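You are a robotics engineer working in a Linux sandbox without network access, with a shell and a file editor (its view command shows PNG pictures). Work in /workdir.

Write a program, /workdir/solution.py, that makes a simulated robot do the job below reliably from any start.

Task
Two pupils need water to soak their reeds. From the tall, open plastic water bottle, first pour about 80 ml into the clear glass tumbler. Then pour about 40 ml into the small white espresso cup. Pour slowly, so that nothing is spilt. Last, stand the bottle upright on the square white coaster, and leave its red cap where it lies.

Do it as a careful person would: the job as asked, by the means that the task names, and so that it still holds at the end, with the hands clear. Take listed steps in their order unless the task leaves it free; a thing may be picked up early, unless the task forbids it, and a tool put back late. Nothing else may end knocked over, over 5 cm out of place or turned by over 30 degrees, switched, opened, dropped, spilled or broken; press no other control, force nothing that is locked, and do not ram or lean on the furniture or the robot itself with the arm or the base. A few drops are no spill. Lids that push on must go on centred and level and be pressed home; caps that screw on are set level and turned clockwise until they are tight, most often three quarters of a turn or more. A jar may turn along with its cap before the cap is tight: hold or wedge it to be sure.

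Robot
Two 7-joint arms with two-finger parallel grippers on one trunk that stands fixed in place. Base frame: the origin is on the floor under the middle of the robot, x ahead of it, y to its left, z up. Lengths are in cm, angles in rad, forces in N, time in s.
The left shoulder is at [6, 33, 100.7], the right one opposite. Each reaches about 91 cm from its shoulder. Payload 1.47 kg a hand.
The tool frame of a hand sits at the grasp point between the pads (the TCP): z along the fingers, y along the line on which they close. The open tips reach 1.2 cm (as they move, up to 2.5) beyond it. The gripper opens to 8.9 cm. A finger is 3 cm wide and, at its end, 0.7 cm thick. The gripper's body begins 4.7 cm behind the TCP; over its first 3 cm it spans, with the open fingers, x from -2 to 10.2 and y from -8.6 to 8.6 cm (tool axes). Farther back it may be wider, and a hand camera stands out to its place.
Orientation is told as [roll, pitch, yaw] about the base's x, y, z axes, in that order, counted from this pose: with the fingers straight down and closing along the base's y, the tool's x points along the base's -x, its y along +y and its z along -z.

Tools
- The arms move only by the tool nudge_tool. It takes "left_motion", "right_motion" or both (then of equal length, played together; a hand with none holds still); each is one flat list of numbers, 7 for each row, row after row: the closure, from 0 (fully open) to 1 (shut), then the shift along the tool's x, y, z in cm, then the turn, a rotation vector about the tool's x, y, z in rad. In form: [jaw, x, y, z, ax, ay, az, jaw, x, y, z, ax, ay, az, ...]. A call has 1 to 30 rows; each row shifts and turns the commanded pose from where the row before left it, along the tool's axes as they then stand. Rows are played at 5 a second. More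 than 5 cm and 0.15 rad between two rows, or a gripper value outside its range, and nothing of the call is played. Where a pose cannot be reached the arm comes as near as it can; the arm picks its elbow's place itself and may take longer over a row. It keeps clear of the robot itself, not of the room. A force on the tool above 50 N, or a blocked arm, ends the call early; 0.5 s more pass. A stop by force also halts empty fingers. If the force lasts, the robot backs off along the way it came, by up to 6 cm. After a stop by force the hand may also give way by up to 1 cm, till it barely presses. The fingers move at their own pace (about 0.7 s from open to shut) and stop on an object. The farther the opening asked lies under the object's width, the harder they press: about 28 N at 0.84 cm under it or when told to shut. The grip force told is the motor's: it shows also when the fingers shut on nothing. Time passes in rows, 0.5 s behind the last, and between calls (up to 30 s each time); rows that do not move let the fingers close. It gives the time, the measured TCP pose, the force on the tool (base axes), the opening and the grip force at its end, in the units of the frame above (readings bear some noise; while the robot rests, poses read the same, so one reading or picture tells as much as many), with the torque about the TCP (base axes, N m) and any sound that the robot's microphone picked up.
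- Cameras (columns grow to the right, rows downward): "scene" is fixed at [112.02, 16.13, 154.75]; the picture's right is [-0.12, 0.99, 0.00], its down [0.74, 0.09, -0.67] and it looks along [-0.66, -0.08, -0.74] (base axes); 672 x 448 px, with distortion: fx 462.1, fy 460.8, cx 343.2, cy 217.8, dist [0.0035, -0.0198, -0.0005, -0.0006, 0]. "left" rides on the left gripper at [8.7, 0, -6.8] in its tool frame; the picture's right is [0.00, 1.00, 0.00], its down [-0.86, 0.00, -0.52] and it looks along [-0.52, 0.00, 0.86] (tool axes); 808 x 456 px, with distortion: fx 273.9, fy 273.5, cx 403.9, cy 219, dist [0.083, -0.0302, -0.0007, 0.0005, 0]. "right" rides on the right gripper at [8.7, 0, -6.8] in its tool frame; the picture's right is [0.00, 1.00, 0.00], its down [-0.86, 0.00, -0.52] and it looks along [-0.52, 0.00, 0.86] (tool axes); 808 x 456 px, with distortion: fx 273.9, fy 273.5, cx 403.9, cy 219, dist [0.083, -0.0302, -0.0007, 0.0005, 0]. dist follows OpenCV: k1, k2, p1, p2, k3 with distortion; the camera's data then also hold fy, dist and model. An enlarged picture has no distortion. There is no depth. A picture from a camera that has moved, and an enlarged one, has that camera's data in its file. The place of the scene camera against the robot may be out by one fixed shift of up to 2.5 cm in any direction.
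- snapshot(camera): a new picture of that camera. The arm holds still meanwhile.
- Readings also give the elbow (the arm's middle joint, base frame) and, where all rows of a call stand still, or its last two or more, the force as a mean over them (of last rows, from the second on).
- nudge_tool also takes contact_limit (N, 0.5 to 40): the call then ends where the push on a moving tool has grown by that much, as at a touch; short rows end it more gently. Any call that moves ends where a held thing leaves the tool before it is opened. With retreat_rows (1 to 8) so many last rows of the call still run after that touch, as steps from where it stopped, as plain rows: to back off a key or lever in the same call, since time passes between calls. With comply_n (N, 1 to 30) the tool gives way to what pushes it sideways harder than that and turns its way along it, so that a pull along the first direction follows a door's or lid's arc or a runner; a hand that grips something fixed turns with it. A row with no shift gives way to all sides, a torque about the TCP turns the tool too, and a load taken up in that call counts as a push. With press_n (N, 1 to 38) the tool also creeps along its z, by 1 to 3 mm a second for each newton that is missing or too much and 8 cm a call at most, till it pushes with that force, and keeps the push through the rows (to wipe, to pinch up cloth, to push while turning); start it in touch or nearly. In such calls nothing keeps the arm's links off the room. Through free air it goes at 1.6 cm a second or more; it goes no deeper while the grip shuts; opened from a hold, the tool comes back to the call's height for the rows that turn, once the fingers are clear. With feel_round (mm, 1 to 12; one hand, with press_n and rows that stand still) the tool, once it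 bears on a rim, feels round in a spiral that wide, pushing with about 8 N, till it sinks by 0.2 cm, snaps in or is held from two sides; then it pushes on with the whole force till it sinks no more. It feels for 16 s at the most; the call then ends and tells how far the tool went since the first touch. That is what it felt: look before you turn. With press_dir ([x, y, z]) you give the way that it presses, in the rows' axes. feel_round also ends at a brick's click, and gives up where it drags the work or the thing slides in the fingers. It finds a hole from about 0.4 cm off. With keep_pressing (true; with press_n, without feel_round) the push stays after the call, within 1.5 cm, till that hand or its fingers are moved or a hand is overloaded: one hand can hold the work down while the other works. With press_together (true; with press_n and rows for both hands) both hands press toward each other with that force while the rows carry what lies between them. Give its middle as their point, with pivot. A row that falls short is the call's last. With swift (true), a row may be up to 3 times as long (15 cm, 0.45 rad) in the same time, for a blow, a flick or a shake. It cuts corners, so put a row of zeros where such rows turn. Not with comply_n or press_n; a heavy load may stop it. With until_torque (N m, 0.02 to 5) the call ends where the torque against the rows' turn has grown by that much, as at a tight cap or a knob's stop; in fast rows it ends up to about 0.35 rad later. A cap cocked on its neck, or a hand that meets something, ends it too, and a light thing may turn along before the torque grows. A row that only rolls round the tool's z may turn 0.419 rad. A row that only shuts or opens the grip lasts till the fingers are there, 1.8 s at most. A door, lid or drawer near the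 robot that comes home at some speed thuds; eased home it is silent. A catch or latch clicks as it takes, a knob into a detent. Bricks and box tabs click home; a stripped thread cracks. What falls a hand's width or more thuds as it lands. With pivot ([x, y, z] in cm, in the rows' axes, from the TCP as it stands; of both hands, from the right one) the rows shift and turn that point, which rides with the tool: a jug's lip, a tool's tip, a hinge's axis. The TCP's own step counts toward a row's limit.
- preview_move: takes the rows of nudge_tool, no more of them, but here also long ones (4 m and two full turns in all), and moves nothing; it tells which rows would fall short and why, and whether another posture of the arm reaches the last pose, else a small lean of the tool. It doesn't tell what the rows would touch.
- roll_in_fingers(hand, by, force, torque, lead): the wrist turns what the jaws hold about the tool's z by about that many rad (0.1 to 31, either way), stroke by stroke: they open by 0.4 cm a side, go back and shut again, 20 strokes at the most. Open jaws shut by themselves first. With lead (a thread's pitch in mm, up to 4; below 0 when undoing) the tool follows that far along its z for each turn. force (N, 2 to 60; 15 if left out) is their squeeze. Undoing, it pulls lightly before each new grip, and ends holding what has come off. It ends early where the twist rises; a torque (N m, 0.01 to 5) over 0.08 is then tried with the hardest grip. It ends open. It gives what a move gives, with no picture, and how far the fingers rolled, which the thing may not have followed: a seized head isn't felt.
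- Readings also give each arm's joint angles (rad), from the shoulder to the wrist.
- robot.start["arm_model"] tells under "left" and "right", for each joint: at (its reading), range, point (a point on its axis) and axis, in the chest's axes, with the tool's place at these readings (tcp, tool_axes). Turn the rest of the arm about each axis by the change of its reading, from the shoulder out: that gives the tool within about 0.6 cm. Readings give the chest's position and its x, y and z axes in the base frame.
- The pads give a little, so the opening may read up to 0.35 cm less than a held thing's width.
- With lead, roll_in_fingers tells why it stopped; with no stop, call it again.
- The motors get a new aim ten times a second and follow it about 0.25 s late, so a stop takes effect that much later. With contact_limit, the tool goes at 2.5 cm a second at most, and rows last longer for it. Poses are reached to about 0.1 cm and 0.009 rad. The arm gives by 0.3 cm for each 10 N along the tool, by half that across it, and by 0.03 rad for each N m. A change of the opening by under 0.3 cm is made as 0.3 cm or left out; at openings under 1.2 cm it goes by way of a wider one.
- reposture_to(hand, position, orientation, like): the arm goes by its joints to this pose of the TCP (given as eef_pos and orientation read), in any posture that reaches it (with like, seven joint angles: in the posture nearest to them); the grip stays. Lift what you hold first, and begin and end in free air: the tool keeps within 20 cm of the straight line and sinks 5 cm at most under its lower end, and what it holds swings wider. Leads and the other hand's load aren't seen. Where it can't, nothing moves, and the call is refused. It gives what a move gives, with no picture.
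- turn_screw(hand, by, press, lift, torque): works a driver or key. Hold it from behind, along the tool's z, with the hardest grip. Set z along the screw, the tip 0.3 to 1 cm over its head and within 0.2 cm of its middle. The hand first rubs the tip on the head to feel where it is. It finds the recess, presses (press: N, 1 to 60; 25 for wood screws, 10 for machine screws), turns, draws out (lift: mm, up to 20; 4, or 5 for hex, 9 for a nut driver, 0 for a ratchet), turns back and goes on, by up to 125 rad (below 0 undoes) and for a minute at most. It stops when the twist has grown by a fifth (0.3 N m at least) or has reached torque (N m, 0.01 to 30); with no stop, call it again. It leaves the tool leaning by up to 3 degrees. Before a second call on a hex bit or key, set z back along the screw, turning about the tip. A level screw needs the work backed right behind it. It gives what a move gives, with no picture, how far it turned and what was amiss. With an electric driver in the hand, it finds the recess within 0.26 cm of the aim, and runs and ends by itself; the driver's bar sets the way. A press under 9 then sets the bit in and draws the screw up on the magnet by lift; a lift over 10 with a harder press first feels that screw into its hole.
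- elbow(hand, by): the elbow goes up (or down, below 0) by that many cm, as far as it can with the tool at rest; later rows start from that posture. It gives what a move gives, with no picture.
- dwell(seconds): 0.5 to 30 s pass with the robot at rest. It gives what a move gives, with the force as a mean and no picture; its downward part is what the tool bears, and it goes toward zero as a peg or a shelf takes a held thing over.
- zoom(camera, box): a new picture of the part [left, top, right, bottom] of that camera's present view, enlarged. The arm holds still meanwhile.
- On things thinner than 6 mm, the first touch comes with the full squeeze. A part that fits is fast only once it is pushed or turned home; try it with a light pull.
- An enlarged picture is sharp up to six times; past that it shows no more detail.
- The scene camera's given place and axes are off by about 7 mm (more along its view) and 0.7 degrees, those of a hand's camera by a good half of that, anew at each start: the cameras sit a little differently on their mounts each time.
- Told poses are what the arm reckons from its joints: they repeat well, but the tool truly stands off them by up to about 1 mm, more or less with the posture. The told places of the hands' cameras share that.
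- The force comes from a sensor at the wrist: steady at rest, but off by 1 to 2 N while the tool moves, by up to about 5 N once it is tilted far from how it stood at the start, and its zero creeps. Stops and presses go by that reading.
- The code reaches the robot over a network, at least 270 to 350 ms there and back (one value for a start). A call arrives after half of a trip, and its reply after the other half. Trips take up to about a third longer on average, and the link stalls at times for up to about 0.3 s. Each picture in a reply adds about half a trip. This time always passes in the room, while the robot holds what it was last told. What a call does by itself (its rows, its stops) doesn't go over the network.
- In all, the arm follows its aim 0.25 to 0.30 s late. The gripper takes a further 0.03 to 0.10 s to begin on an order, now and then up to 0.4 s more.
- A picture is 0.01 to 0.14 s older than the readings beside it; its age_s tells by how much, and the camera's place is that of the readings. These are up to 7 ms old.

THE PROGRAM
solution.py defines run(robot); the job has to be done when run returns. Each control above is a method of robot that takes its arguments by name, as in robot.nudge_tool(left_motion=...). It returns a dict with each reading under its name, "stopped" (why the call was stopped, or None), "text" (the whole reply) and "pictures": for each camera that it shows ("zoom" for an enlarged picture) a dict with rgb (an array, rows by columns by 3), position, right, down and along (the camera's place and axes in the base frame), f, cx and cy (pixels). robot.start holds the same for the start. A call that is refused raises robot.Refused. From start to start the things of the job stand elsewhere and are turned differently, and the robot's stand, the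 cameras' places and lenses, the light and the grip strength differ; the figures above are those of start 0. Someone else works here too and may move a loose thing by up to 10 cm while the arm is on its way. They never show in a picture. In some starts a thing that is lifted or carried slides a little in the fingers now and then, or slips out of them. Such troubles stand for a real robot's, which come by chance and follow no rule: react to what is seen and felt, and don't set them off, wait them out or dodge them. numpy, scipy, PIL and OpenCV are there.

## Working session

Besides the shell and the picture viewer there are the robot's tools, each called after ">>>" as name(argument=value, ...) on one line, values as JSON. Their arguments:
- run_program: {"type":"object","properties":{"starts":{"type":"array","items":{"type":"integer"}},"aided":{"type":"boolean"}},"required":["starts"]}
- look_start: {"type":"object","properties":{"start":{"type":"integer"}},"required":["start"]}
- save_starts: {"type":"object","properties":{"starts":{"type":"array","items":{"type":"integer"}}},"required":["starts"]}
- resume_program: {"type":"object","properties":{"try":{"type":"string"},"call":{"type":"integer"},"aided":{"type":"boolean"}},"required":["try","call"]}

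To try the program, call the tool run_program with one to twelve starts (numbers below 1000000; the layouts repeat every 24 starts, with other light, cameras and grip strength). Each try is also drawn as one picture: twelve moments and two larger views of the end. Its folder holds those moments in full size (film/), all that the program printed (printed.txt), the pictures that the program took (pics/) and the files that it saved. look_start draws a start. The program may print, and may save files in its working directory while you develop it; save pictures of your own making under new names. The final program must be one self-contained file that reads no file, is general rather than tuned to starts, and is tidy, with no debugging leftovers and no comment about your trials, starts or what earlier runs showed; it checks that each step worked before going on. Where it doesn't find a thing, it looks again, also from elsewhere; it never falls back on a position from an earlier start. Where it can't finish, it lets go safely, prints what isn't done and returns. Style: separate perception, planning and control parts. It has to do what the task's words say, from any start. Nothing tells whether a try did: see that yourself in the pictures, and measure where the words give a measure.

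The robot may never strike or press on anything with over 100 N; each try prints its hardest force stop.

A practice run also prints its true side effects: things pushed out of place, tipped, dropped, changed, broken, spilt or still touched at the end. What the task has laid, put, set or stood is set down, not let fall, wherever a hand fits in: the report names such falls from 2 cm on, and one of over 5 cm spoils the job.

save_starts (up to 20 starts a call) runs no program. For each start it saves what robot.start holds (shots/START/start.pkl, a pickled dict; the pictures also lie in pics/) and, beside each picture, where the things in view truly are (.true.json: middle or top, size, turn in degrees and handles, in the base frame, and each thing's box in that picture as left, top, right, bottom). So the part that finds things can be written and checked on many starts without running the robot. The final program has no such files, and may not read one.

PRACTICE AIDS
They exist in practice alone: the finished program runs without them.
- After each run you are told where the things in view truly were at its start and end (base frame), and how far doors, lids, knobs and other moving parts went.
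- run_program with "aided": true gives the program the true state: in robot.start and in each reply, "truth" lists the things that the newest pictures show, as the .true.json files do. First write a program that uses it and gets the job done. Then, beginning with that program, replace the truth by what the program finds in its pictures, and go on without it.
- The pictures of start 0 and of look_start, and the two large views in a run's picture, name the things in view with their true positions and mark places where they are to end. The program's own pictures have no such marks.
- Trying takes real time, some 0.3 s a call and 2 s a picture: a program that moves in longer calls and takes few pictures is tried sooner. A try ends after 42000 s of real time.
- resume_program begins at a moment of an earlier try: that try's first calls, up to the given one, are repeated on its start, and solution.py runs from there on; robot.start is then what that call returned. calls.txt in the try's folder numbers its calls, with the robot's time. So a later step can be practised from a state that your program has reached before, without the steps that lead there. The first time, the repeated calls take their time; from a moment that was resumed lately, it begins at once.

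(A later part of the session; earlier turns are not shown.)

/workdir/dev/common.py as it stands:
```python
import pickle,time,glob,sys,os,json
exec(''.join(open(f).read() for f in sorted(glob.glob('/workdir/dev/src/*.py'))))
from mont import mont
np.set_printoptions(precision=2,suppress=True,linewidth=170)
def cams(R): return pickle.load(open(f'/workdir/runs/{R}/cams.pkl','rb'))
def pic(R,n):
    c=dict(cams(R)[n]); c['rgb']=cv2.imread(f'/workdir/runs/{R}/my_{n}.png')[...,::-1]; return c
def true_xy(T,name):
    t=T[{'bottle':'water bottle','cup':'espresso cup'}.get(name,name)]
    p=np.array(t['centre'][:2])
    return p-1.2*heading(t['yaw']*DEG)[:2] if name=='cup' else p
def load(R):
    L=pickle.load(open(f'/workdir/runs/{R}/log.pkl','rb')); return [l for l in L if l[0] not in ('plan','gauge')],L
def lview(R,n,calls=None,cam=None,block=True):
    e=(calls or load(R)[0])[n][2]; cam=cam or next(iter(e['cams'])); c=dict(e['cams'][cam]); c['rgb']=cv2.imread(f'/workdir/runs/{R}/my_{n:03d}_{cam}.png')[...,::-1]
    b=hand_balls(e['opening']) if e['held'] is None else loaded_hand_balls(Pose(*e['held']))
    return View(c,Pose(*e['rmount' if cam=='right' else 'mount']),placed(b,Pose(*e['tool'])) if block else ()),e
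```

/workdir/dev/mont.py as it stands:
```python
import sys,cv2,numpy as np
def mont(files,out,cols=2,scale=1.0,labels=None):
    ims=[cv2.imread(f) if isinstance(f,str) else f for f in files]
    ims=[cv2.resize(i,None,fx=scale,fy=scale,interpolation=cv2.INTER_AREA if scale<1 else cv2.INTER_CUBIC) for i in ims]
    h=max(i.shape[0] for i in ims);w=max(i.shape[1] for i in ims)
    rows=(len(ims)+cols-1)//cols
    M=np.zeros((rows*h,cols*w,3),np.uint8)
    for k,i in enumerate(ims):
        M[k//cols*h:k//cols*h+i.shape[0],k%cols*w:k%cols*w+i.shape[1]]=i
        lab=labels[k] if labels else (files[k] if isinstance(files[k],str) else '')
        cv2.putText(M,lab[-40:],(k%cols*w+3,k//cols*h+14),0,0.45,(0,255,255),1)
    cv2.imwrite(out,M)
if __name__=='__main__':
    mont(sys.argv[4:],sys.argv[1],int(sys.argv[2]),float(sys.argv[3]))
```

```bash
cd /workdir && cat dev/src/c_plan.py dev/src/d_flow.py
```

```text
# ======================================================================================
# Planning: the arm and its room
# ======================================================================================

GRIP_HEIGHT, GRIP_PITCH = 11.5, 15 * DEG
OPEN_WIDTH, HOLD_WIDTH = 8.3, 5.5
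GRIP_ON_BOTTLE = Pose(GRIP_HEIGHT * UP, pointing(0.0, GRIP_PITCH))
MARGIN = 1.5

WORK_AREA, WORK_RADIUS = np.array([70.0, 6.0, 77.0]), 36.0      # what the left hand can serve
SURVEY_ROUNDS = (   # where the camera stands and what it looks at, from the work area's middle
    (((-26, 6, 42), (-8, -6)), ((-15, -13, 42), (5, 1)), ((0, 21, 41), (2, -3)), ((-16, 18, 39), (2, 2))),
    (((-8, 28, 39), (-2, -6)), ((2, 8, 39), (14, 6)), ((-8, -6, 46), (4, -8)), ((-30, 0, 48), (-14, -2))),
)
ELBOW_UP = np.array([0.5, 0.0, 0.0, 1.8, 0.0, 0.2, 0.0])        # leaves the wrist free to roll both ways
LOOKOUT = Pose(np.array([36.0, -36.0, 120.0]), turn(25 * DEG * UP) @ FINGERS_DOWN)     # of the right hand


class Arm:
    """Kinematics of one arm; like the robot, it follows a path with the least joint motion."""
    LONGEST_STRETCH = 63.8      # from the shoulder to the wrist

    def __init__(self, start, side):
        model = start["arm_model"][side]
        chest = Pose(np.array(start["chest position"]), np.array(start["chest axes"]).T)
        self.home = np.array(model["at"])
        self.low, self.high = np.array(model["range"]).T + [[0.06], [-0.06]]
        self.points = chest.apply(np.array(model["point"]))
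        self.axes = unit(np.array(model["axis"]) @ chest.R.T)
        self.tool = chest @ Pose(np.array(model["tcp"]), np.array(model["tool_axes"]).T)
        self.shoulder = self.points[0]

    def forward(self, joints):
        link, points, axes = Pose(np.zeros(3), np.eye(3)), [], []
        for point, axis, angle in zip(self.points, self.axes, joints - self.home):
            points.append(link.apply(point))
            axes.append(link.R @ axis)
            R = turn(axis * angle)
            link = link @ Pose(point - R @ point, R)
        return link @ self.tool, np.array(points), np.array(axes)

    def stretch(self, joints):
        return np.linalg.norm(self.forward(joints)[1][4] - self.shoulder)

    def solve(self, pose, joints):
        """Joint angles near the given ones that reach the pose, or None."""
        for _ in range(40):
            tool, points, axes = self.forward(joints)
            error = np.r_[(pose.p - tool.p) / 25, turn_vector(pose.R @ tool.R.T)]
            if np.linalg.norm(error) < 3e-3:
                return joints
            J = np.vstack([np.cross(axes, tool.p - points).T / 25, axes.T])
            step = J.T @ np.linalg.solve(J @ J.T + 2e-3 * np.eye(6), error)
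            joints = np.clip(joints + step * min(1, 0.4 / np.abs(step).max()), self.low, self.high)
        return None

    def trace(self, path, joints):
        """Poses and joint angles all along a path, or None if some of it is out of reach."""
        states = [(self.forward(joints)[0], joints)]
        longest = max(self.LONGEST_STRETCH, self.stretch(joints) + 0.3)
        for goal in path:
            first = states[-1][0]
            count = int(first.steps_to(goal, 2.5, 0.15)) + 1
            for k in range(1, count + 1):
                pose = first.toward(goal, k / count)
                joints = self.solve(pose, joints)
                if joints is None or self.stretch(joints) > longest:
                    return None
                states.append((pose, joints))
        return states

    def strain(self, joints):
        """Zero in an easy posture; grows toward full stretch and the joints' limits."""
        slack = np.minimum(joints - self.low, self.high - joints).min()
        return max(0, self.stretch(joints) - self.LONGEST_STRETCH + 3) / 3 + max(0, 0.2 - slack) / 0.2

    def wrist_balls(self, joints):
        _, points, axes = self.forward(joints)
        wrist, aside = points[4], axes[5]
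        back = axes[4] * np.sign(axes[4] @ (points[3] - wrist))
        centres = [wrist, wrist - 2 * aside, wrist + 6.5 * aside,
                   wrist + 6.5 * aside + 7 * back, wrist + 2 * aside + 14 * back, wrist + 22 * back]
        return np.column_stack([centres, np.full(len(centres), 5.0)])


def hand_balls(opening):
    """Balls (x, y, z, radius) that cover the gripper and its camera, in the tool frame."""
    pad = opening / 2
    half = [(x, pad + out, z, r) for x in (-0.8, 0.8)
            for out, z, r in ((0.2, 1.5, 0.9), (0.5, 0, 1.0), (0.6, -1.4, 1.1), (0.8, -2.8, 1.2))]
    half += [(0, pad + 1.3, -4.5, 1.8), (0, pad / 2 + 4.6, -7.2, 1.9), (0, 4.8, -9.5, 2.3),
             (0, 2.2, -8.5, 3.4), (0, 1.5, -12, 4.2)]
    middle = [(-3.8, 0, -10.5, 2.6), (0, 0, -16, 5.0), (0, 0, -21, 4.6), (0, 0, -26, 4.6),
              (9.3, 0, -7.8, 2.3)]
    return np.vstack([half, np.array(half) * [1, -1, 1, 1], middle])


def bottle_balls():
    body = [(0, 0, z, 3.1) for z in np.linspace(3.1, 13.3, 9)]
    neck = [(0, 0, z, r) for z, r in ((15, 2.65), (16.5, 2.15), (18, 1.65), (19.6, 1.65), (21, 1.35))]
    heel = np.column_stack([circle(2.5, 0.6, all_round(16)), np.full(16, 0.6)])
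    return np.vstack([body, neck, heel])


def placed(balls, pose):
    return np.column_stack([pose.apply(balls[:, :3]), balls[:, 3]])


def loaded_hand_balls(held):
    return np.vstack([hand_balls(HOLD_WIDTH), placed(bottle_balls(), held)])


def columns_of(desk, names):
    """Upright cylinders (x, y, radius, top) that hold the named things."""
    columns = [(*desk.places[n], SHAPES[n].radius, desk.z + SHAPES[n].top) for n in names]
    if "cup" in names:
        columns.append((*desk.places["cup"], CUP_HANDLE_REACH, desk.z + CUP_HANDLE_TOP))
    return np.array(columns).reshape(-1, 4)


def obstacles(desk, names=VESSELS):
    return np.vstack([columns_of(desk, names), desk.clutter, (0, 0, 1e3, desk.z + LOW_CLUTTER)])


def gaps(balls, columns):
    """How far each ball's centre is beside, and over, each column."""
    beside = np.linalg.norm(balls[:, None, :2] - columns[:, :2], axis=-1) - columns[:, 2]
    return np.maximum(beside, 0), balls[:, 2:3] - columns[:, 3]


def clearance(balls, columns):
    beside, over = gaps(balls, columns)
    return (np.hypot(beside, np.maximum(over, 0)) - balls[:, 3:]).min()


def lift_needed(balls, columns, margin):
    beside, over = gaps(balls, columns)
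    room = (balls[:, 3:] + margin) ** 2 - beside ** 2
    return np.max(np.sqrt(np.abs(room)) - over, where=room > 0, initial=0.0)


def least_clearance(arm, states, balls, columns):
    return min(clearance(np.vstack([placed(balls, pose), arm.wrist_balls(joints)]), columns)
               for pose, joints in states)


def raised(pose, desk):
    """The same pose at the height at which the hand, with the bottle or without, clears everything."""
    height = max(obstacles(desk)[:, 3].max() + 3.0 + GRIP_HEIGHT, desk.z + MOUTH_HEIGHT + 7.0)
    return Pose(at_height(pose.p, height), pose.R)


def at_least_raised(pose, desk):
    return max(pose, raised(pose, desk), key=lambda option: option.p[2])


def viewing_pose(eye, target):
    sight = np.subtract(target, eye)
    dip = np.arctan2(-sight[2], np.hypot(*sight[:2]))
    R = pointing(azimuth_of(sight), dip - CAMERA_DIP + 5 * DEG)
    return Pose(eye - R @ CAMERA_ON_TOOL.p, R)


def survey_poses(stations):
    return [viewing_pose(WORK_AREA + eye, WORK_AREA + (*target, 0)) for eye, target in stations]


def looking_past_bottle(pose, point, aside, down):
    """The pose shifted, at its height, till the point shows at these slopes from the camera's axis."""
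    camera = pose @ CAMERA_ON_TOOL
    ray = camera.R @ [aside, down, 1.0]
    return pose.shifted(point - camera.p - ray * (point[2] - camera.p[2]) / ray[2])


def search_poses(arm, desk, name):
    """Level poses, to the left of where a thing last stood, from which a held bottle does not hide it."""
    straight = azimuth_of(desk.point(name) - arm.shoulder)
    for swing, aside, down in ((5, 0.9, 0.4), (-15, 0.75, 0.3), (25, 1.05, 0.45), (40, 0.85, 0.2)):
        level = raised(Pose(np.zeros(3), pointing(straight + swing * DEG, GRIP_PITCH)), desk)
        yield looking_past_bottle(level, desk.mark(name), aside, down)


# ======================================================================================
# Planning: taking the bottle and setting it down
# ======================================================================================


def upright(foot, azimuth):
    return Pose(foot, turn(azimuth * UP))


def backed_off(grip, distance):
    """A pose on the way to a grip: straight behind it at first, then curving upward."""
    return grip.shifted(-distance * grip.R[:, 2] + 0.1 * max(0, distance - 6) ** 2 * UP)


def way_up(arm, joints, desk, pose, held):
    """Straight up and then upright, drawing in toward the shoulder as far as the arm needs it."""
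    top, straight = at_least_raised(pose, desk), azimuth_of(pose.p - arm.shoulder)
    carrying = Pose(top.p, turn(straight * UP) @ held.R.T)
    for back in np.arange(0, 25, 3):
        inward = -back * heading(straight)
        path = [pose.toward(top, 0.6), top.shifted(inward / 3), carrying.shifted(inward)]
        states = arm.trace(path, joints)
        if states and arm.stretch(states[-1][1]) < arm.LONGEST_STRETCH - 2:
            return path
    return [top, carrying]


def choose_side(arm, joints, desk, foot, route):
    """The azimuth from which the open hand has most room round a bottle that stands at `foot`.

    `route` gives the path of the hand for a grip pose.
    """
    straight = azimuth_of(foot - arm.shoulder)
    balls, columns, options = hand_balls(OPEN_WIDTH), obstacles(desk), []
    for swing in np.arange(-56, 41, 8) * DEG:
        states = arm.trace(route(upright(foot, straight + swing) @ GRIP_ON_BOTTLE), joints)
        if states is None:
            continue
        room = least_clearance(arm, states, balls, columns[:-1])
        strain = max(arm.strain(q) for _, q in states[len(states) // 2:])
        options.append((min(room, 2.5) - 0.7 * strain - 0.6 * abs(swing), room, straight + swing))
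    if not options or max(options)[1] < -0.5:
        raise Setback("the hand has no free way there")
    return max(options)[2]


# ======================================================================================
# Planning: where to hold the bottle for a pour
# ======================================================================================

RIM_GAP = 0.7           # between the bottle's neck and the rim that it pours over
LIP_SETBACK = {"tumbler": 1.3, "cup": 0.9}      # the stream arcs forward from the lip


@dataclass
class Stance:
    """A way to hold the bottle over a vessel: the tool pose for every tilt of the bottle."""
    lip: np.ndarray     # where the lip would be without any lift
    azimuth: float      # the way that the mouth points
    spin: float         # of the hand round the bottle's axis; at 0 it would be on top
    held: Pose
    tilts: tuple = (0.0,)
    lifts: tuple = (0.0,)
    strain: float = 0.0

    def lift(self, tilt):
        return np.interp(tilt, self.tilts, self.lifts)

    def pose(self, tilt):
        lean = turn(self.azimuth * UP) @ turn([0, tilt, 0])
        foot = self.lip + self.lift(tilt) * UP - lean @ [MOUTH_RADIUS, 0, MOUTH_HEIGHT]
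        return Pose(foot, lean @ turn(self.spin * UP)) @ self.held.inverse()

    def run_up(self, tilt):
        return [self.pose(t) for t in np.linspace(self.tilts[0], tilt, 4)]

    def way_in(self, desk):
        """Upright on high, tilted there with the vessel in full view, then over the vessel and down."""
        tilt = self.tilts[0]
        low = self.pose(tilt).shifted(max(1.0, 10.0 - self.lift(tilt)) * UP + 3.0 * heading(self.azimuth))
        balls = placed(loaded_hand_balls(self.held), low)
        low = low.shifted(lift_needed(balls, obstacles(desk), MARGIN) * UP)
        over = at_least_raised(low, desk)
        high = looking_past_bottle(over, self.lip, 0.88 * np.sign(self.spin), -0.3)
        return [Pose(high.p, self.pose(0.0).R), high, over, low]


def with_lifts(stance, desk, name, tilts, wrists=None):
    """The stance with the lip, at each tilt, as low as the room round the vessel allows."""
    flat = replace(stance, tilts=(0.0,), lifts=(0.0,))
    own = columns_of(desk, [name])
    others = obstacles(desk, [other for other in VESSELS if other != name])
    balls, lifts = loaded_hand_balls(stance.held), []
    for k, tilt in enumerate(tilts):
        body = placed(balls if wrists is None else np.vstack([balls, wrists[k]]), flat.pose(tilt))
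        lifts.append(max(lift_needed(body, own, RIM_GAP), lift_needed(body, others[:-1], MARGIN),
                         lift_needed(body, others[-1:], 0.3)))
    return replace(stance, tilts=tuple(tilts), lifts=tuple(lifts))


def fit_stance(arm, joints, desk, name, stance, tilts, from_afar):
    """The stance fitted to the vessel and the whole arm, or None if it is out of reach."""
    lip = desk.point(name, SHAPES[name].top) - LIP_SETBACK[name] * heading(stance.azimuth)
    stance = with_lifts(replace(stance, lip=lip), desk, name, tilts)
    if from_afar:
        states = arm.trace(stance.way_in(desk), joints)
        if states is None:
            return None
        joints = states[-1][1]
    wrists, strain = [], 0.0
    for tilt in tilts:
        states = arm.trace([stance.pose(tilt)], joints)
        if states is None:
            return None
        pose, joints = states[-1]
        wrists.append(placed(arm.wrist_balls(joints), pose.inverse()))
        strain = max(strain, arm.strain(joints))
    return with_lifts(replace(stance, strain=strain), desk, name, tilts, wrists)


def choose_stance(arm, joints, desk, name, held, tilts, first_flow):
    """The stance in easy reach in which the water has the shortest fall."""
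    straight = azimuth_of(desk.point(name) - arm.shoulder)
    options = []
    for side in (1, -1):
        for swing in np.arange(-50, 51, 12.5) * DEG:
            for spin in (50 * DEG, 62 * DEG):
                draft = Stance(np.zeros(3), straight - side * (85 * DEG + swing), side * spin, held)
                stance = fit_stance(arm, joints, desk, name, draft, tilts, from_afar=True)
                if stance is not None:
                    cost = stance.lift(first_flow) + stance.strain + 0.6 * abs(swing) + 0.5 * (side < 0)
                    options.append((cost, stance))
    if not options:
        raise Setback(f"the {name} is out of reach")
    return min(options, key=lambda option: option[0])[1]


# ======================================================================================
# Planning: how far and how long to tilt
# ======================================================================================

ROW_TIME, MOST_ROWS = 0.2, 30
CALL_PAUSE = 0.9        # the arm rests this long between two calls
WEIR = 24.3             # flow from the level bottle, per cube of the water's height over the lip
POUR_HEAD = 0.8         # a slow stream that does not yet break up into drops
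TIP_RATE, BACK_RATE = 5 * DEG, 10 * DEG
RUN_UP = 9 * DEG        # a pour begins and ends this far short of the tilt at which water comes


def bottle_slices(top):
    edges = np.linspace(BOTTLE_HEIGHTS[0], top, 151)
    heights = (edges[1:] + edges[:-1]) / 2
    return heights, np.interp(heights, BOTTLE_HEIGHTS, BOTTLE_BORES), edges[1] - edges[0]


def volume_at_level(level):
    _, radii, thickness = bottle_slices(level)
    return np.pi * thickness * np.sum(radii ** 2)


def volume_at_tilt(tilt, head):
    """What the tilted bottle holds with the surface `head` above its lip."""
    heights, radii, thickness = bottle_slices(MOUTH_HEIGHT)
    tilt, head = np.asarray(tilt)[..., None], np.asarray(head)[..., None]
    surface = BOTTLE_BORES[-1] - ((MOUTH_HEIGHT - heights) * np.cos(tilt) + head) / np.sin(tilt)
    cut = np.clip(surface / radii, -1, 1)
    return thickness * np.sum(radii ** 2 * (np.arccos(cut) - cut * np.sqrt(1 - cut ** 2)), axis=-1)


def tilt_for(volume, head=0.0):
    tilts = np.arange(115, 30, -1) * DEG
    return np.interp(volume, volume_at_tilt(tilts, head), tilts)


def flow(volume, tilt):
    heads = np.linspace(0, 2, 11)
    head = np.interp(volume, volume_at_tilt(tilt, heads), heads)
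    return WEIR * (1 + 2 * np.cos(tilt)) * head ** 3


def outflow(volume, tilts):
    """What runs out while the rows with these tilts are played."""
    rows = np.arange(len(tilts))
    ends = (rows + 1) * ROW_TIME + rows // MOST_ROWS * CALL_PAUSE
    times = np.column_stack([ends - 0.999 * ROW_TIME, ends]).ravel()
    step, left = 0.05, volume
    for tilt in np.interp(np.arange(0, ends[-1], step), times, np.r_[tilts[0], np.repeat(tilts, 2)[:-1]]):
        left -= step * flow(left, tilt)
    return volume - left


def plan_tilts(volume, amount):
    """The tilt for each row of a pour: tip to a steady stream, keep it up, and break off in time."""
    ramp, left = [tilt_for(volume) - RUN_UP], volume
    while left > max(volume - amount - 5, 3):
        ramp.append(min(ramp[-1] + TIP_RATE * ROW_TIME, tilt_for(left, POUR_HEAD)))
        left -= ROW_TIME * flow(left, ramp[-1])
    rest = tilt_for(volume - amount) - RUN_UP

    def broken_off(moment):
        rows = np.arange(len(ramp) + MOST_ROWS)
        tilts = (np.interp(np.minimum(rows, moment), rows[:len(ramp)], ramp)
                 - BACK_RATE * ROW_TIME * np.maximum(rows - moment, 0))
        return tilts[(rows <= moment) | (tilts > rest)]

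    moments = np.arange(0, len(ramp), 0.5)
    return broken_off(np.interp(amount, [outflow(volume, broken_off(m)) for m in moments], moments))
```

```bash
cd /workdir/dev && cat > t44.py <<'E'
from common import *
R='/workdir/runs/018_start19422/pics/'
names=['056_left','062_left','065_left','067_left','073_left','075_left','208_left','210_left']
mont([cv2.imread(R+n+'.png') for n in names],'m1.png',2,0.85,names)
F=sorted(glob.glob('/workdir/runs/018_start19422/film/*'))
mont([cv2.imread(f)[150:400,150:450] for f in (F[4],F[9])],'m2.png',2,2.3,F[4:10:5])
E
python t44.py; cat src/e_hand.py src/b_see2.py
```

```text
# ======================================================================================
# Control: one hand
# ======================================================================================


class Hand:
    """Moves one hand along paths given in the base frame, and keeps its latest readings."""
    CLOSURES, WIDTHS = (1.0, 0.3, 0.0), (0.0, 6.2, 8.88)
    FORCE_PER_CM = 17.0

    def __init__(self, robot, side):
        self.robot, self.side = robot, side
        self.arm = Arm(robot.start, side)
        self.reply = robot.start
        self.aim = self.pose        # rows count from the commanded pose, not the measured one
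        self.closure = 0.0
        self.mount = AS_TOLD

    def reading(self, name):
        return np.array(self.reply[f"{self.side}_{name}"], float)

    @property
    def pose(self):
        R = Rotation.from_euler("xyz", self.reading("orientation")).as_matrix() @ FINGERS_DOWN
        return Pose(self.reading("eef_pos"), R)

    @property
    def joints(self):
        return self.reading("joint angles")

    def play(self, poses, **options):
        """One call, with a row for each pose. Gives the reason if it was stopped."""
        rows, last = [], self.aim
        for pose in poses:
            step = last.inverse() @ pose
            rows += [float(v) for v in (self.closure, *step.p, *turn_vector(step.R))]
            last = pose
        self.reply = self.robot.nudge_tool(**{f"{self.side}_motion": rows}, **options)
        strayed = self.reply["stopped"] or last.steps_to(self.pose, 0.5, 0.03) > 1
        self.aim = self.pose if strayed else last.toward(self.pose, 0.3)
        return self.reply["stopped"]

    def follow(self, path, speed=9.0, turn_speed=0.35):
        """Go through the poses, easing in and out so that the water stays calm."""
        keys = [self.aim, *path]
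        spans = [max(a.steps_to(b, speed, turn_speed), 1e-6) for a, b in zip(keys, path)]
        times = np.r_[0, np.cumsum(spans)]
        calls = int(times[-1] / ROW_TIME / (MOST_ROWS - 3)) + 1
        rows = int(times[-1] / ROW_TIME / calls) + 3
        eased = (1 - np.cos(np.pi * np.arange(1, rows + 1) / rows)) / 2
        for call in range(calls):
            spots = np.interp((call + eased) / calls * times[-1], times, np.arange(len(keys)))
            legs = np.minimum(spots.astype(int), len(path) - 1)
            stopped = self.play([keys[k].toward(keys[k + 1], s - k) for k, s in zip(legs, spots)])
            if stopped:
                raise Setback("the bottle slipped") if "left the tool" in stopped else Failure(stopped)
        if self.pose.steps_to(path[-1], 0.8, 0.04) > 1:
            raise Setback(f"the {self.side} arm fell short of its aim")

    def open_to(self, width):
        self.closure = np.interp(width, self.WIDTHS, self.CLOSURES)
        self.play([self.aim])

    def squeeze(self, force):
        """Close on the soft bottle step by step, until the grip has about that force."""
        width, missing = 2 * BODY_RADIUS + 1.15, force
        while missing > 3.5 and width > 4.8:
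            width -= np.clip(missing / self.FORCE_PER_CM, 0.31, 0.55)
            self.open_to(width)
            self.play([self.aim])
            missing = force - self.reading("gripper_force")

    def reposture(self, pose, like):
        orientation = Rotation.from_matrix(pose.R @ FINGERS_DOWN.T).as_euler("xyz")
        self.reply = self.robot.reposture_to(hand=self.side, position=pose.p.tolist(),
                                             orientation=orientation.tolist(), like=like.tolist())
        self.aim = self.pose

    def lift_elbow(self):
        with suppress(self.robot.Refused):
            self.reply = self.robot.elbow(hand=self.side, by=20)
            self.aim = self.pose

    def upward_force(self):
        return self.robot.dwell(seconds=1.0)[f"{self.side}_mean force"][2]

    def look(self, blockers):
        return View(self.robot.snapshot(camera=self.side)["pictures"][self.side], self.mount, blockers)

    def look_closer(self, view, points, blockers=()):
        """An enlarged picture of the part of the present view that holds the points."""
        size = np.array(view.clear.shape[::-1])
        pixels = view.project(points).reshape(-1, 2)
        pixels = np.clip(pixels[pixels[:, 0] > -size[0]], 20, size - 20)
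        box = [int(v) for v in (*pixels.min(0) - 20, *pixels.max(0) + 20)]
        return View(self.robot.zoom(camera=self.side, box=box)["pictures"]["zoom"], self.mount, blockers)


# ======================================================================================
# Perception: the bottle from close by
# ======================================================================================

RING_TUBE = 0.115       # radius of the ring's rounded edge
RING_ON_BOTTLE = Pose(RING_HEIGHT * UP, np.eye(3))
FAR_TURNED = 18 * DEG
FAR_SIDE = np.linspace(-70, 70, 141) * DEG


def squeezed(width):
    """How the fingers flatten the soft bottle, as a scale along each of its axes."""
    return np.array([1.0, min(1.0, width / (2 * BODY_RADIUS)), 1.0])


def likeliest_pose(view, poses, scale, enough):
    """The bottle's pose whose ring lies best on the red in the view, or None if none does."""
    red = cv2.GaussianBlur(view.redness(), (0, 0), 2.0)
    radii = RING_RADIUS + np.array([[-0.15], [0.3], [-0.8]])
    probes = scale * circle(radii, RING_HEIGHT, all_round(36)).reshape(-1, 3)
    found = view.sample(red, np.array([pose.apply(probes) for pose in poses]))
    scores = found.reshape(len(poses), 3, -1).mean(-1) @ [1, -1, -1]
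    return poses[scores.argmax()] if scores.max() > enough else None


def fit_ring(view, guess, scale):
    """The bottle's pose from the outline of its ring, or None if that isn't near the guess."""
    ring, angles = guess @ RING_ON_BOTTLE, all_round(120)
    chroma = view.rgb[..., 0] - view.rgb[..., 1]
    for reach in (0.25, 0.2, 0.12, 0.08, 0.08):
        spokes = scale * circle(RING_RADIUS - RING_TUBE, 0, angles) @ ring.R.T
        along = np.roll(spokes, -1, 0) - np.roll(spokes, 1, 0)
        outward = unit(np.cross(ring.p + spokes - view.camera.p, along))
        steps = np.linspace(-reach, reach, 41)
        across = (ring.p + spokes)[:, None] + (RING_TUBE + steps[:, None]) * outward[:, None]
        fall = np.maximum(-np.gradient(view.sample(chroma, across), axis=1), 0)
        offsets = fall ** 3 @ steps / ((fall ** 3).sum(1) + 1e-9)
        sharp = fall.sum(1) > 20
        if sharp.mean() < 0.5:
            return None
        J = np.column_stack([outward, np.cross(spokes, outward) @ ring.R[:, :2]])[sharp]
        fit = least_squares(lambda x: J @ x - offsets[sharp], np.zeros(5), loss="soft_l1", f_scale=reach / 15)
        ring = Pose(ring.p + fit.x[:3], ring.R @ turn([*fit.x[3:], 0]))
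    fitting = np.sum(np.abs(fit.fun) < 0.025) / len(angles)
    return ring @ RING_ON_BOTTLE.inverse() if fitting > 0.5 else None


def locate_standing_bottle(view, guess):
    scale, shifts = np.ones(3), np.mgrid[-2:2:0.15, -1.5:1.5:0.15, -1:1:0.15].reshape(3, -1).T
    rough = likeliest_pose(view, [guess.shifted(guess.R @ shift) for shift in shifts], scale, enough=0.08)
    return None if rough is None else fit_ring(view, rough, scale)


def locate_held_bottle(view, gripped, pivot, scale):
    """The pose of a bottle that may since have slid along its axis and turned about the pads, or None.

    Far turned, it shows its ring from the front, and the outline no longer tells its slant.
    """
    turns = [turn(angle * gripped.R[:, 1]) for angle in np.arange(-38, 15, 0.5) * DEG]
    poses = [Pose(pivot + R @ (gripped.p - pivot - slide * gripped.R[:, 2]), R @ gripped.R)
             for R in turns for slide in np.arange(-0.6, 3.5, 0.07)]
    rough = likeliest_pose(view, poses, scale, enough=0.2)
    if rough is None or gripped.steps_to(rough, np.inf, FAR_TURNED) > 1:
        return rough
    return fit_ring(view, rough, scale)


def squeezed_width(view, bottle, opening):
    """The width at which the gripped bottle appears to stand as it did before the fingers closed."""
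    def nod(width):
        seen = fit_ring(view, bottle, squeezed(width))
        return 1 + abs(width - opening) if seen is None else abs(seen.R[:, 2] @ bottle.R[:, 0])
    return min(opening + np.arange(-0.2, 0.36, 0.025), key=nod)


def far_wall(bottle, scale, heights):
    return bottle.apply(scale * circle(BODY_RADIUS, heights, FAR_SIDE))


def wall_lines(view, bottle, scale):
    """The heights of the edges that run all across the bottle's far wall, the clearest first."""
    step = 0.02
    heights = np.arange(0.5, SHOULDER, step)[:, None]
    image = np.log(cv2.GaussianBlur(view.rgb, (0, 0), 1.0) + 20)
    unbroken = brighter_below = 0
    for slant in np.arange(-0.45, 0.46, 0.05):
        wall = view.sample(image, far_wall(bottle, scale, heights + slant * np.sin(FAR_SIDE)))
        slope = ndimage.gaussian_filter(wall, (2, 1, 0), order=(1, 0, 0)) / step
        edge = np.linalg.norm(slope, axis=-1)
        edge = np.maximum(edge - ndimage.percentile_filter(edge, 40, (41, 1)), 0)
        edge /= edge + 0.5
        unbroken = np.maximum(unbroken, np.sort(edge, axis=1)[:, 15:90].mean(1))
        brighter_below = np.maximum(brighter_below, (edge ** 3 * (slope.sum(-1) < 0)).mean(1))
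    is_line = (unbroken == ndimage.maximum_filter1d(unbroken, 25)) & (unbroken > 0.35)
    peaks = sorted(10 + np.flatnonzero(is_line[10:-10]), key=lambda k: -unbroken[k])
    return [heights[k - 10 + brighter_below[k - 10:k + 11].argmax(), 0] for k in peaks]


def is_water_line(view, bottle, scale, height):
    """The water is a little greener than the label, and most so just under its surface."""
    def tint(middle):
        wall = view.sample(view.rgb, far_wall(bottle, scale, middle + np.linspace(-0.2, 0.2, 9)[:, None]))
        return np.median(np.log(wall + 20).mean(0) @ [-0.5, 1, -0.5])
    under = tint(height - 0.35)
    return 0.007 < under - tint(height + 0.35) and -0.004 < under - tint(1.0) < 0.06


def water_level(view, bottle, scale):
    """The water's depth in the upright bottle, or None. The label's top edge serves as a gauge mark."""
    lines = wall_lines(view, bottle, scale)
    level = min((height for height in lines if is_water_line(view, bottle, scale, height)), default=None)
    if level is None or bottle.R[2, 2] < np.cos(2 * DEG):
        return None
    mark = next((height for height in lines if abs(height - LABEL_TOP) < 0.5 and height > level), None)
    if mark is not None:
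        eye_height = bottle.inverse().apply(view.camera.p)[2]
        level -= (mark - LABEL_TOP) * (eye_height - level) / (eye_height - mark)
    elif level < LABEL_TOP - 1:
        return None
    return level + 0.8 * BODY_RADIUS * bottle.R[2, 0]
```

View /workdir/dev/m1.png

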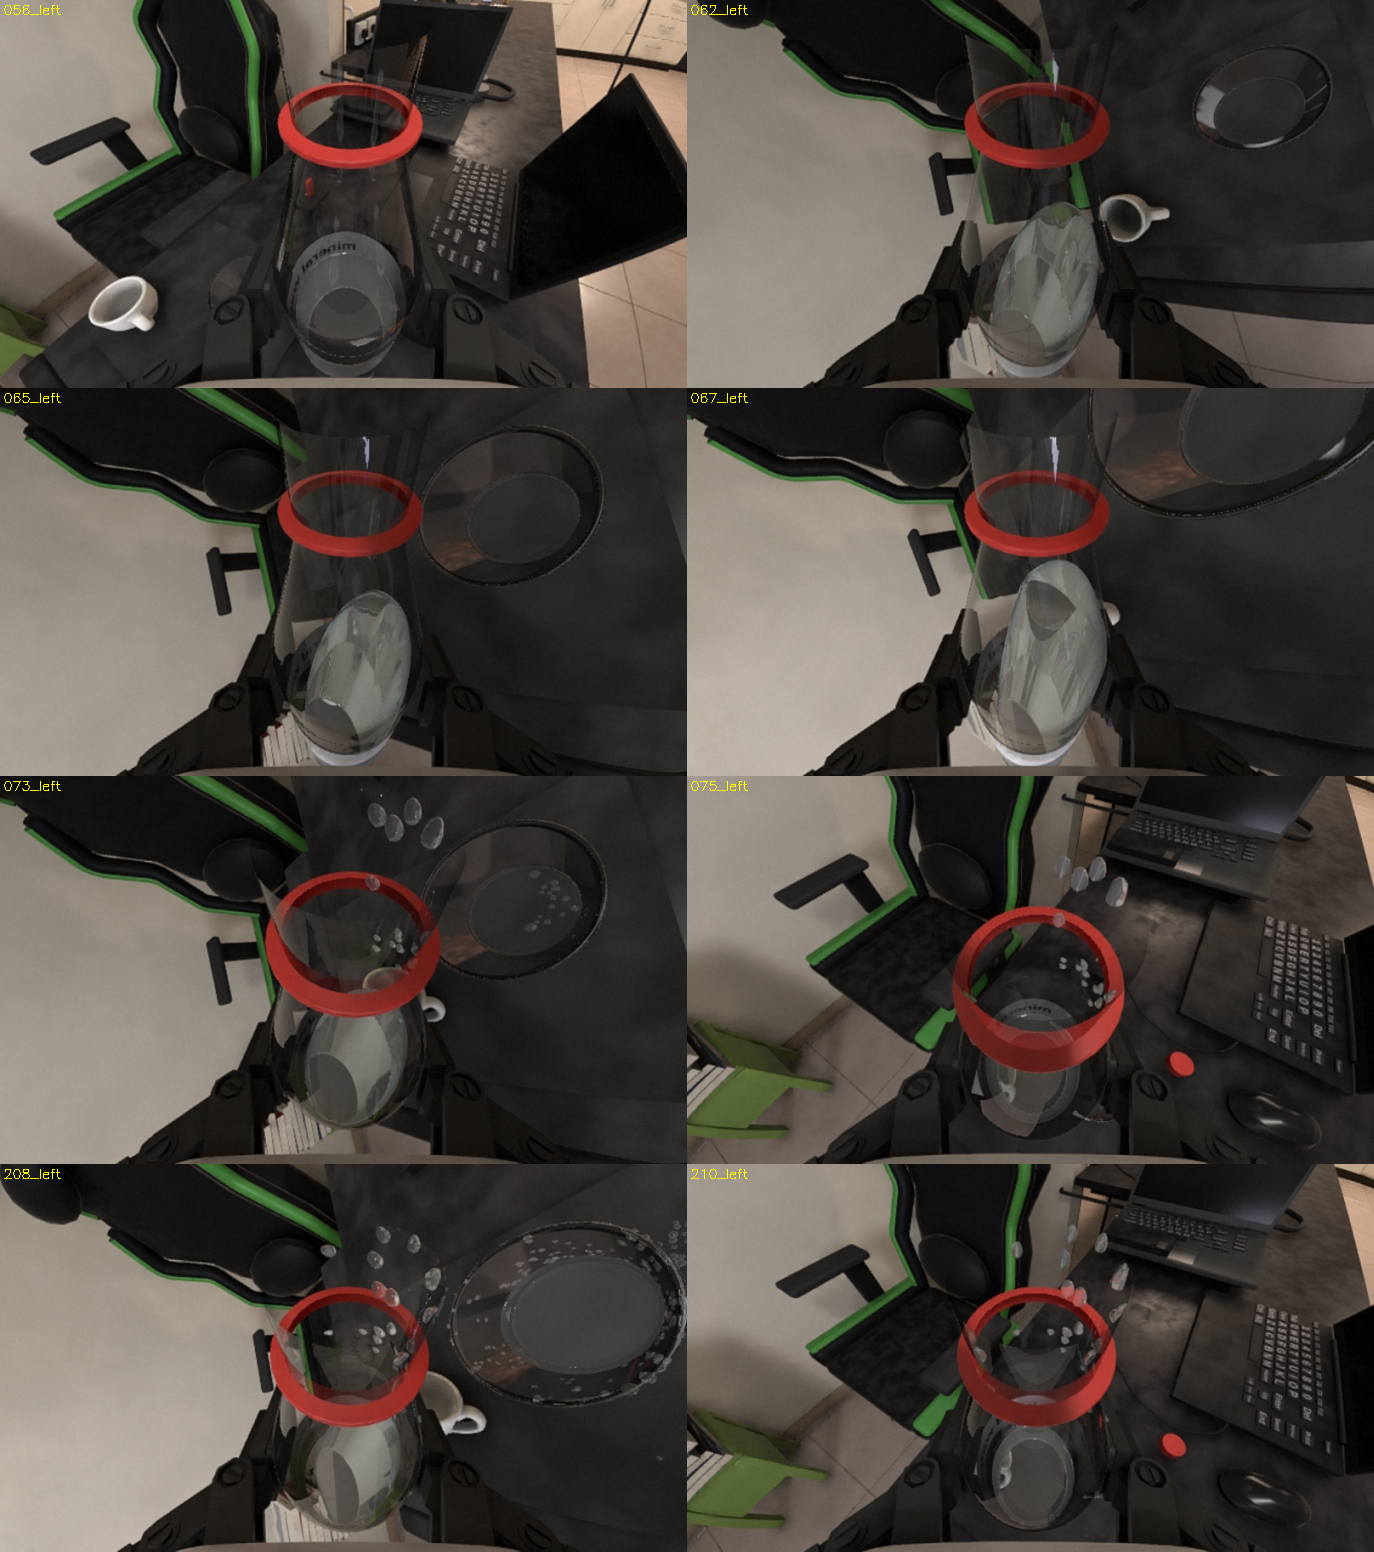

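View /workdir/dev/m2.png

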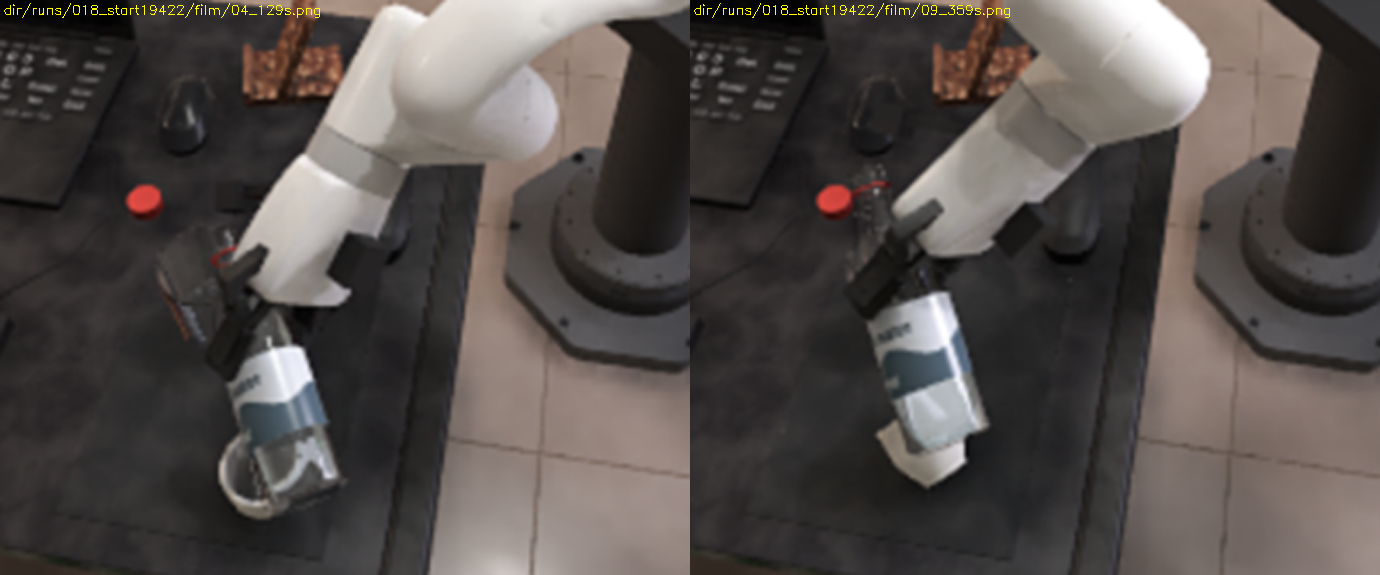

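```bash
cd /workdir/dev && cat logwrap.py pours.py fitflow.py slips.py; ls ../runs/018_start77069/pics/*.png | xargs -n1 basename | sed 's/.png//' | tr '\n' ' '; echo; sed -n 40,150p ../runs/018_start77069/calls.txt | sed 's/ s / /; s/nudge_tool/n/; s/snapshot/SNAP/' | tr '\n' ';'
```

```text
# ---------------- development logging ----------------
import pickle, time, traceback
np.set_printoptions(precision=2, suppress=True, linewidth=200)
LOG=[]; TRUE={}; LINES=[]; T0=time.time(); JOB=[None]; NOW=[0,0]
def say(*a): LINES.append('#%d t=%.1f r=%d '%(NOW[1],NOW[0],time.time()-T0)+' '.join(str(x) for x in a))
def txy(name):
    t=TRUE.get({'bottle':'water bottle','cup':'espresso cup'}.get(name,name))
    if t is None: return np.zeros(2)
    p=np.array(t['centre'][:2]); return p-1.2*heading(t['yaw']*DEG)[:2] if name=='cup' else p
class Proxy:
    def __init__(s,r):
        s.r=r; s.Refused=r.Refused; s.start=r.start; s.note('start',{},r.start)
    def note(s,name,k,r):
        NOW[0]=r.get('time_s',NOW[0]); j=JOB[0]
        for t in r.get('truth',[]):
            o=TRUE.get(t['name'])
            if o and 'centre' in t and np.linalg.norm(np.subtract(o['centre'],t['centre']))>0.35 and (t['name']!='water bottle' or j.held is None): say('MOVED',t['name'],o['centre'],t['centre'],'hand',j.hand.pose.p)
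            TRUE[t['name']]=t
        e={a:b for a,b in r.items() if a not in('pictures','truth')}
        e['cams']={}
        for c,p in r.get('pictures',{}).items():
            e['cams'][c]={a:b for a,b in p.items() if a!='rgb'}; cv2.imwrite('my_%03d_%s.png'%(NOW[1],c),p['rgb'][...,::-1])
        if j: e.update(tool=tuple(j.hand.pose),held=j.held and tuple(j.held),mount=tuple(j.hand.mount),rmount=tuple(j.helper.mount),opening=float(j.hand.reading('opening')),where=[f.name for f in traceback.extract_stack() if hasattr(Job,f.name)])
        e['true']=dict(TRUE); LOG.append((name,k,e))
        if r.get('stopped'): say('STOPPED',r['stopped'])
        if 'sound' in r.get('text',''): say('SOUND',[l for l in r['text'].splitlines() if 'sound' in l])
    def __getattr__(s,name):
        def f(**k):
            NOW[1]+=1; r=getattr(s.r,name)(**k); s.note(name,k,r); return r
        return f
def after(owner,name,g):
    f=globals()[name] if owner is None else getattr(owner,name)
    def w(*a,**k):
        r=f(*a,**k); g(r,*a,**k); return r
    if owner is None: globals()[name]=w
    else: setattr(owner,name,w)
def share_in_view(view, name, point):
    return view.sample(view.clear, point + circle(SHAPES[name].radius, 0, all_round(36)[None])).mean()
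def relhold(j):
    r=GRIP_ON_BOTTLE@j.held; return r.apply(GRIP_HEIGHT*UP)-GRIP_HEIGHT*UP,turn_vector(r.R)/DEG
after(Job,'survey',lambda r,j:say('survey z %.2f'%j.desk.z,{n:p-txy(n) for n,p in j.desk.places.items()},'mount',j.hand.mount.p,turn_vector(j.hand.mount.R)/DEG,j.helper.mount.p,'clutter',len(j.desk.clutter),j.desk.clutter[:,3].max(initial=0),'q',j.hand.joints))
after(None,'spot_thing',lambda r,v,n,m,reach:JOB[0].desk is not None and say('   spot',n,reach,'%.2f'%r[1],r[0][:2]-txy(n)))
after(None,'locate_standing_bottle',lambda r,v,g:(r is None or JOB[0].held is None) and say('  ring',r and ((r@RING_ON_BOTTLE).p-at_height(txy('bottle'),94.6),r.R[2,:2]/DEG)))
after(Job,'see_hold',lambda r,j:say('  hold' if r else '  hold NONE',*relhold(j),j.hand.reading('opening'),j.hand.reading('gripper_force'),'err',(j.hand.pose@j.held).apply(10.65*UP)-TRUE.get('water bottle',{'centre':0})['centre'],'q',j.hand.joints))
after(None,'wall_lines',lambda r,*a:say('  lines',np.array(r)))
after(None,'water_level',lambda r,*a:say('  level',r and (round(r,2),round(volume_at_level(r),1))))
after(None,'choose_side',lambda r,arm,q,d,f,_:say('side %.0f swing %.0f'%(r/DEG,(r-azimuth_of(f-arm.shoulder))/DEG)))
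after(None,'choose_stance',lambda r,*a:say('stance az %.0f spin %.0f'%(r.azimuth/DEG,r.spin/DEG),np.array(r.lifts)))
after(None,'confirm_thing',lambda r,v,n,p:say('   confirm',n,'share %.2f'%share_in_view(v,n,p),None if r is None else r[:2]-txy(n)))
after(None,'plan_tilts',lambda r,v,a:(say('PLAN V %.1f want %.1f'%(v,a),len(r),'max %.2f'%(r.max()/DEG)),LOG.append(('plan',{},dict(v=v,a=a,tilts=r,n=NOW[1])))))
after(Job,'gauge',lambda r,*a:(say('GAUGE',r),LOG.append(('gauge',{},dict(v=r)))))
after(Hand,'upward_force',lambda r,h:say('force',r,h.pose.p))
after(Job,'__init__',lambda r,j,robot:JOB.__setitem__(0,j))
after(None,'squeezed_width',lambda r,v,b,o:say('width',r,o))
after(Hand,'lift_elbow',lambda r,h:say('elbow',h.joints,h.reading('elbow'),h.reply['text'][-150:].replace('\n',' ')))
real_run=run
def run(robot):
    try: real_run(Proxy(robot))
    except Exception: say(traceback.format_exc()); print(traceback.format_exc()[-600:])
    finally:
        open('trace.txt','w').write('\n'.join(LINES)+'\n'); pickle.dump(LOG,open('log.pkl','wb'))
        print('real',round(time.time()-T0),'sim',NOW[0])
from common import *
def pours(R):
    calls,L=load(R); out=[]; k=-1; plan=None; vol=None
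    for name,kw,e in L:
        if name=='plan': plan=dict(e,rows=[],R=R); continue
        if name=='gauge':
            if plan and plan['rows']: plan['left']=e['v']; out.append(plan); plan=None
            continue
        k+=1
        if plan is None or not e.get('held'): continue
        b=Pose(*e['tool'])@Pose(*e['held'])
        if name=='nudge_tool' and e['where'][-1]=='pour':
            R_=Rotation.from_euler("xyz", e['left_orientation']).as_matrix() @ FINGERS_DOWN
            after=Pose(np.array(e['left_eef_pos']),R_)@Pose(*e['held'])
            plan['rows'].append((k,len(kw['left_motion'])//7,np.arccos(b.R[2,2])/DEG,np.arccos(after.R[2,2])/DEG,[c[2]['time_s'] for c in calls[:k] if 'time_s' in c[2]][-1],e['time_s']))
            plan['held']=Pose(*e['held']); plan['tool']=Pose(np.array(e['left_eef_pos']),R_)
        elif plan['rows'] and 'held_after' not in plan and np.abs(e['held'][0]-plan['held'].p).max()>0: plan['held_after']=Pose(*e['held'])
    return out
if __name__=='__main__':
  for R in sys.argv[1:]:
    for p in pours(R):
        print(R,'V %.1f want %.1f got %s'%(p['v'],p['a'],p['left'] and round(p['v']-p['left'],1)),'rows',len(p['tilts']),'tilt change by held after %.2f'%((np.arccos((p['tool']@p['held_after']).R[2,2])-np.arccos((p['tool']@p['held']).R[2,2]))/DEG))
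        i=0
        for k,n,a,b,t0,t1 in p['rows']:
            print('   call',k,n,'start %.2f (plan %.2f) end %.2f (plan %.2f)'%(a,p['tilts'][max(i-1,0)]/DEG,b,p['tilts'][i+n-1]/DEG),'dt %.2f'%(t1-t0)); i+=n
from pours import *
import common
def data(runs):
    D=[]
    for R,k in runs:
        P=pours(R)
        for p in P:
            i=0; off=[]; gaps_=[]
            for c,n,a,b,t0,t1 in p['rows']:
                off.append(b-p['tilts'][i+n-1]/DEG); i+=n
            p['off']=np.mean(off)*DEG; p['pause']=p['rows'][-1][5]-p['rows'][-1][4]-p['rows'][-1][1]*0.2 if len(p['rows'])>1 else 0.9
        if R=='009_start5': D+= [(R,218.5*k,P[:2],89*k),(R,129.5*k,P[2:],35.9*k)]
        else: D+=[(R,p['v']*k,[p],(p['v']-p['left'])*k) for p in P if p['left']]
    return D
T=np.arange(60,110,0.25)*DEG; H=np.linspace(0,2.4,25)
def table(bores):
    common.BOTTLE_BORES=bores; return np.array([common.volume_at_tilt(t,H) for t in T])
def sim(v,p,tab,q,useoff,lag=0):
    tilts=p['tilts']+useoff*p['off']; rows=np.arange(len(tilts)); ends=(rows+1)*ROW_TIME+rows//MOST_ROWS*p['pause']
    times=np.column_stack([ends-0.999*ROW_TIME,ends]).ravel(); s=None
    for t in np.interp(np.arange(0,ends[-1]+0.5,0.05),times,np.r_[tilts[0],np.repeat(tilts,2)[:-1]]):
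        s=t if s is None or lag<=0.01 else s+(t-s)*(1-np.exp(-0.05/lag))
        x=(s-T[0])/(T[1]-T[0]); i=int(x); row=tab[i]*(1-(x-i))+tab[i+1]*(x-i)
        v-=0.05*q(np.interp(v,row,H),s)
    return v
if __name__=='__main__':
  k=(3.05/3)**2
  D=data([(R,k) for R in ('008_start4','009_start6','009_start1','009_start5')]+[(R,1) for R in sys.argv[1:]])
  tab=table((2.65,3.05,3.05,2.9,2.6,1.28,1.28))
  print([d[0][4:] for d in D]); print(np.array([d[1] for d in D]).round(0)); print(np.array([d[3] for d in D]))
  models={'W':([19],lambda x:lambda h,t:x[0]*h**2),
   'W,p':([19,2],lambda x:lambda h,t:x[0]*h**x[1]),
   'W,h0':([19,0],lambda x:lambda h,t:x[0]*max(h-x[1],0)**2*(h>0)),
   'W1.5':([19],lambda x:lambda h,t:x[0]*h**1.5),
   'W,p,t':([19,2,0],lambda x:lambda h,t:x[0]*h**x[1]*np.exp(x[2]*(t/DEG-90)))}
  for u in (0,1):
    for nm,(x0,f) in models.items():
        def res(x):
            out=[]
            for R,v,P,got in D:
                w=v
                for p in P: w=sim(w,p,tab,f(x),u)
                out.append(got-(v-w))
            return np.array(out)
        r=least_squares(res,x0,diff_step=1e-3); print(u,nm,r.x.round(3).tolist(),'rms %.2f'%np.sqrt(np.mean(r.fun**2)),r.fun.round(1))
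import re,sys,glob,numpy as np
for f in sorted(sum((glob.glob(f'/workdir/runs/{a}*/trace.txt') for a in sys.argv[1:]),[])):
    last=None; ev=[]; F=[]; T=0
    for l in open(f):
        if ' width ' in l: last=(0,0,float(re.search(r't=([\d.]+)',l)[1]))
        m=re.search(r't=([\d.]+).* hold \[(.*?)\] \[(.*?)\] (\S+) (\S+)',l)
        if m and last:
            t=float(m[1]); z=float(m[2].split()[2]); a=float(m[3].split()[1]); F.append(float(m[5]))
            if abs(z-last[0])>0.25 or abs(a-last[1])>1.2: ev.append((round(z-last[0],1),round(a-last[1])))
            T+=t-last[2]; last=(z,a,t)
    if F: print(f.split('/')[3],'F %.1f'%np.mean(F),'T %d'%T,ev)
000_left 000_right 000_scene 006_left 009_left 012_left 014_left 015_right 021_left 023_left 026_left 028_left 031_left 033_left 035_left 048_left 050_left 053_left 054_zoom 056_left 057_zoom 062_left 065_left 067_left 086_left 088_left 091_left 093_left 095_left 097_left 100_left 111_left 113_left 115_left 120_left 122_left 124_left 129_left 132_left 133_zoom 135_left 136_zoom 139_left 141_left 143_left 146_left 148_left 150_left 155_left 157_left 158_zoom 161_left 162_zoom 164_right 165_left 167_right 168_left 180_left 
40 91.9 SNAP;41 96.1 n;42 96.4 SNAP;43 97.1 zoom;44 100.3 n;45 100.7 SNAP;46 101.3 zoom;47 108.6 n;48 113.5 n;49 113.9 SNAP;50 119.3 n;51 119.7 SNAP;52 125.4 n;53 125.8 SNAP;54 130.2 n;55 132.1 dwell;56 136.3 n;57 138.2 dwell;58 139.3 n;59 141.2 dwell;60 142.8 n;61 143.9 n;62 145.7 n;63 148.8 n;64 151.3 n;65 152.4 n;66 155.2 n;67 157.2 elbow;68 157.5 SNAP;69 159.2 n;70 159.6 SNAP;71 162.3 n;72 162.7 SNAP;73 164.9 n;74 165.2 SNAP;75 167.4 n;76 167.8 SNAP;77 169.8 n;78 170.2 SNAP;79 172.4 n;80 172.8 SNAP;81 174.6 n;82 175.9 n;83 176.9 n;84 178.2 n;85 179.3 n;86 180.6 n;87 181.7 n;88 182.8 n;89 183.9 n;90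 184.3 SNAP;91 186.6 n;92 186.9 SNAP;93 191.1 n;94 191.4 SNAP;95 197.4 n;96 202.1 n;97 202.4 SNAP;98 206.2 n;99 206.5 SNAP;100 210.0 n;101 210.3 SNAP;102 217.6 n;103 221.8 n;104 225.0 n;105 225.3 SNAP;106 231.7 n;107 232.1 SNAP;108 232.8 zoom;109 236.3 n;110 236.7 SNAP;111 237.4 zoom;112 246.1 n;113 246.5 SNAP;114 250.6 n;115 250.9 SNAP;116 257.9 n;117 258.2 SNAP;118 264.4 n;119 264.7 SNAP;120 269.0 n;121 269.4 SNAP;122 273.2 n;123 273.6 SNAP;124 280.8 n;125 282.7 n;126 285.6 n;127 286.0 SNAP;128 292.6 n;129 293.0 SNAP;130 293.7 zoom;131 297.2 n;132 297.6 SNAP;133 298.3 zoom;134 306.8 n;135 307.2 SNAP;136 307.9 SNAP;137 311.6 n;138 312.0 SNAP;139 312.7 SNAP;140 315.0 n;141 316.9 dwell;142 320.2 n;143 322.1 dwell;144 323.7 n;145 325.0 n;146 326.4 n;147 329.5 n;148 332.1 n;149 332.5 SNAP;
```

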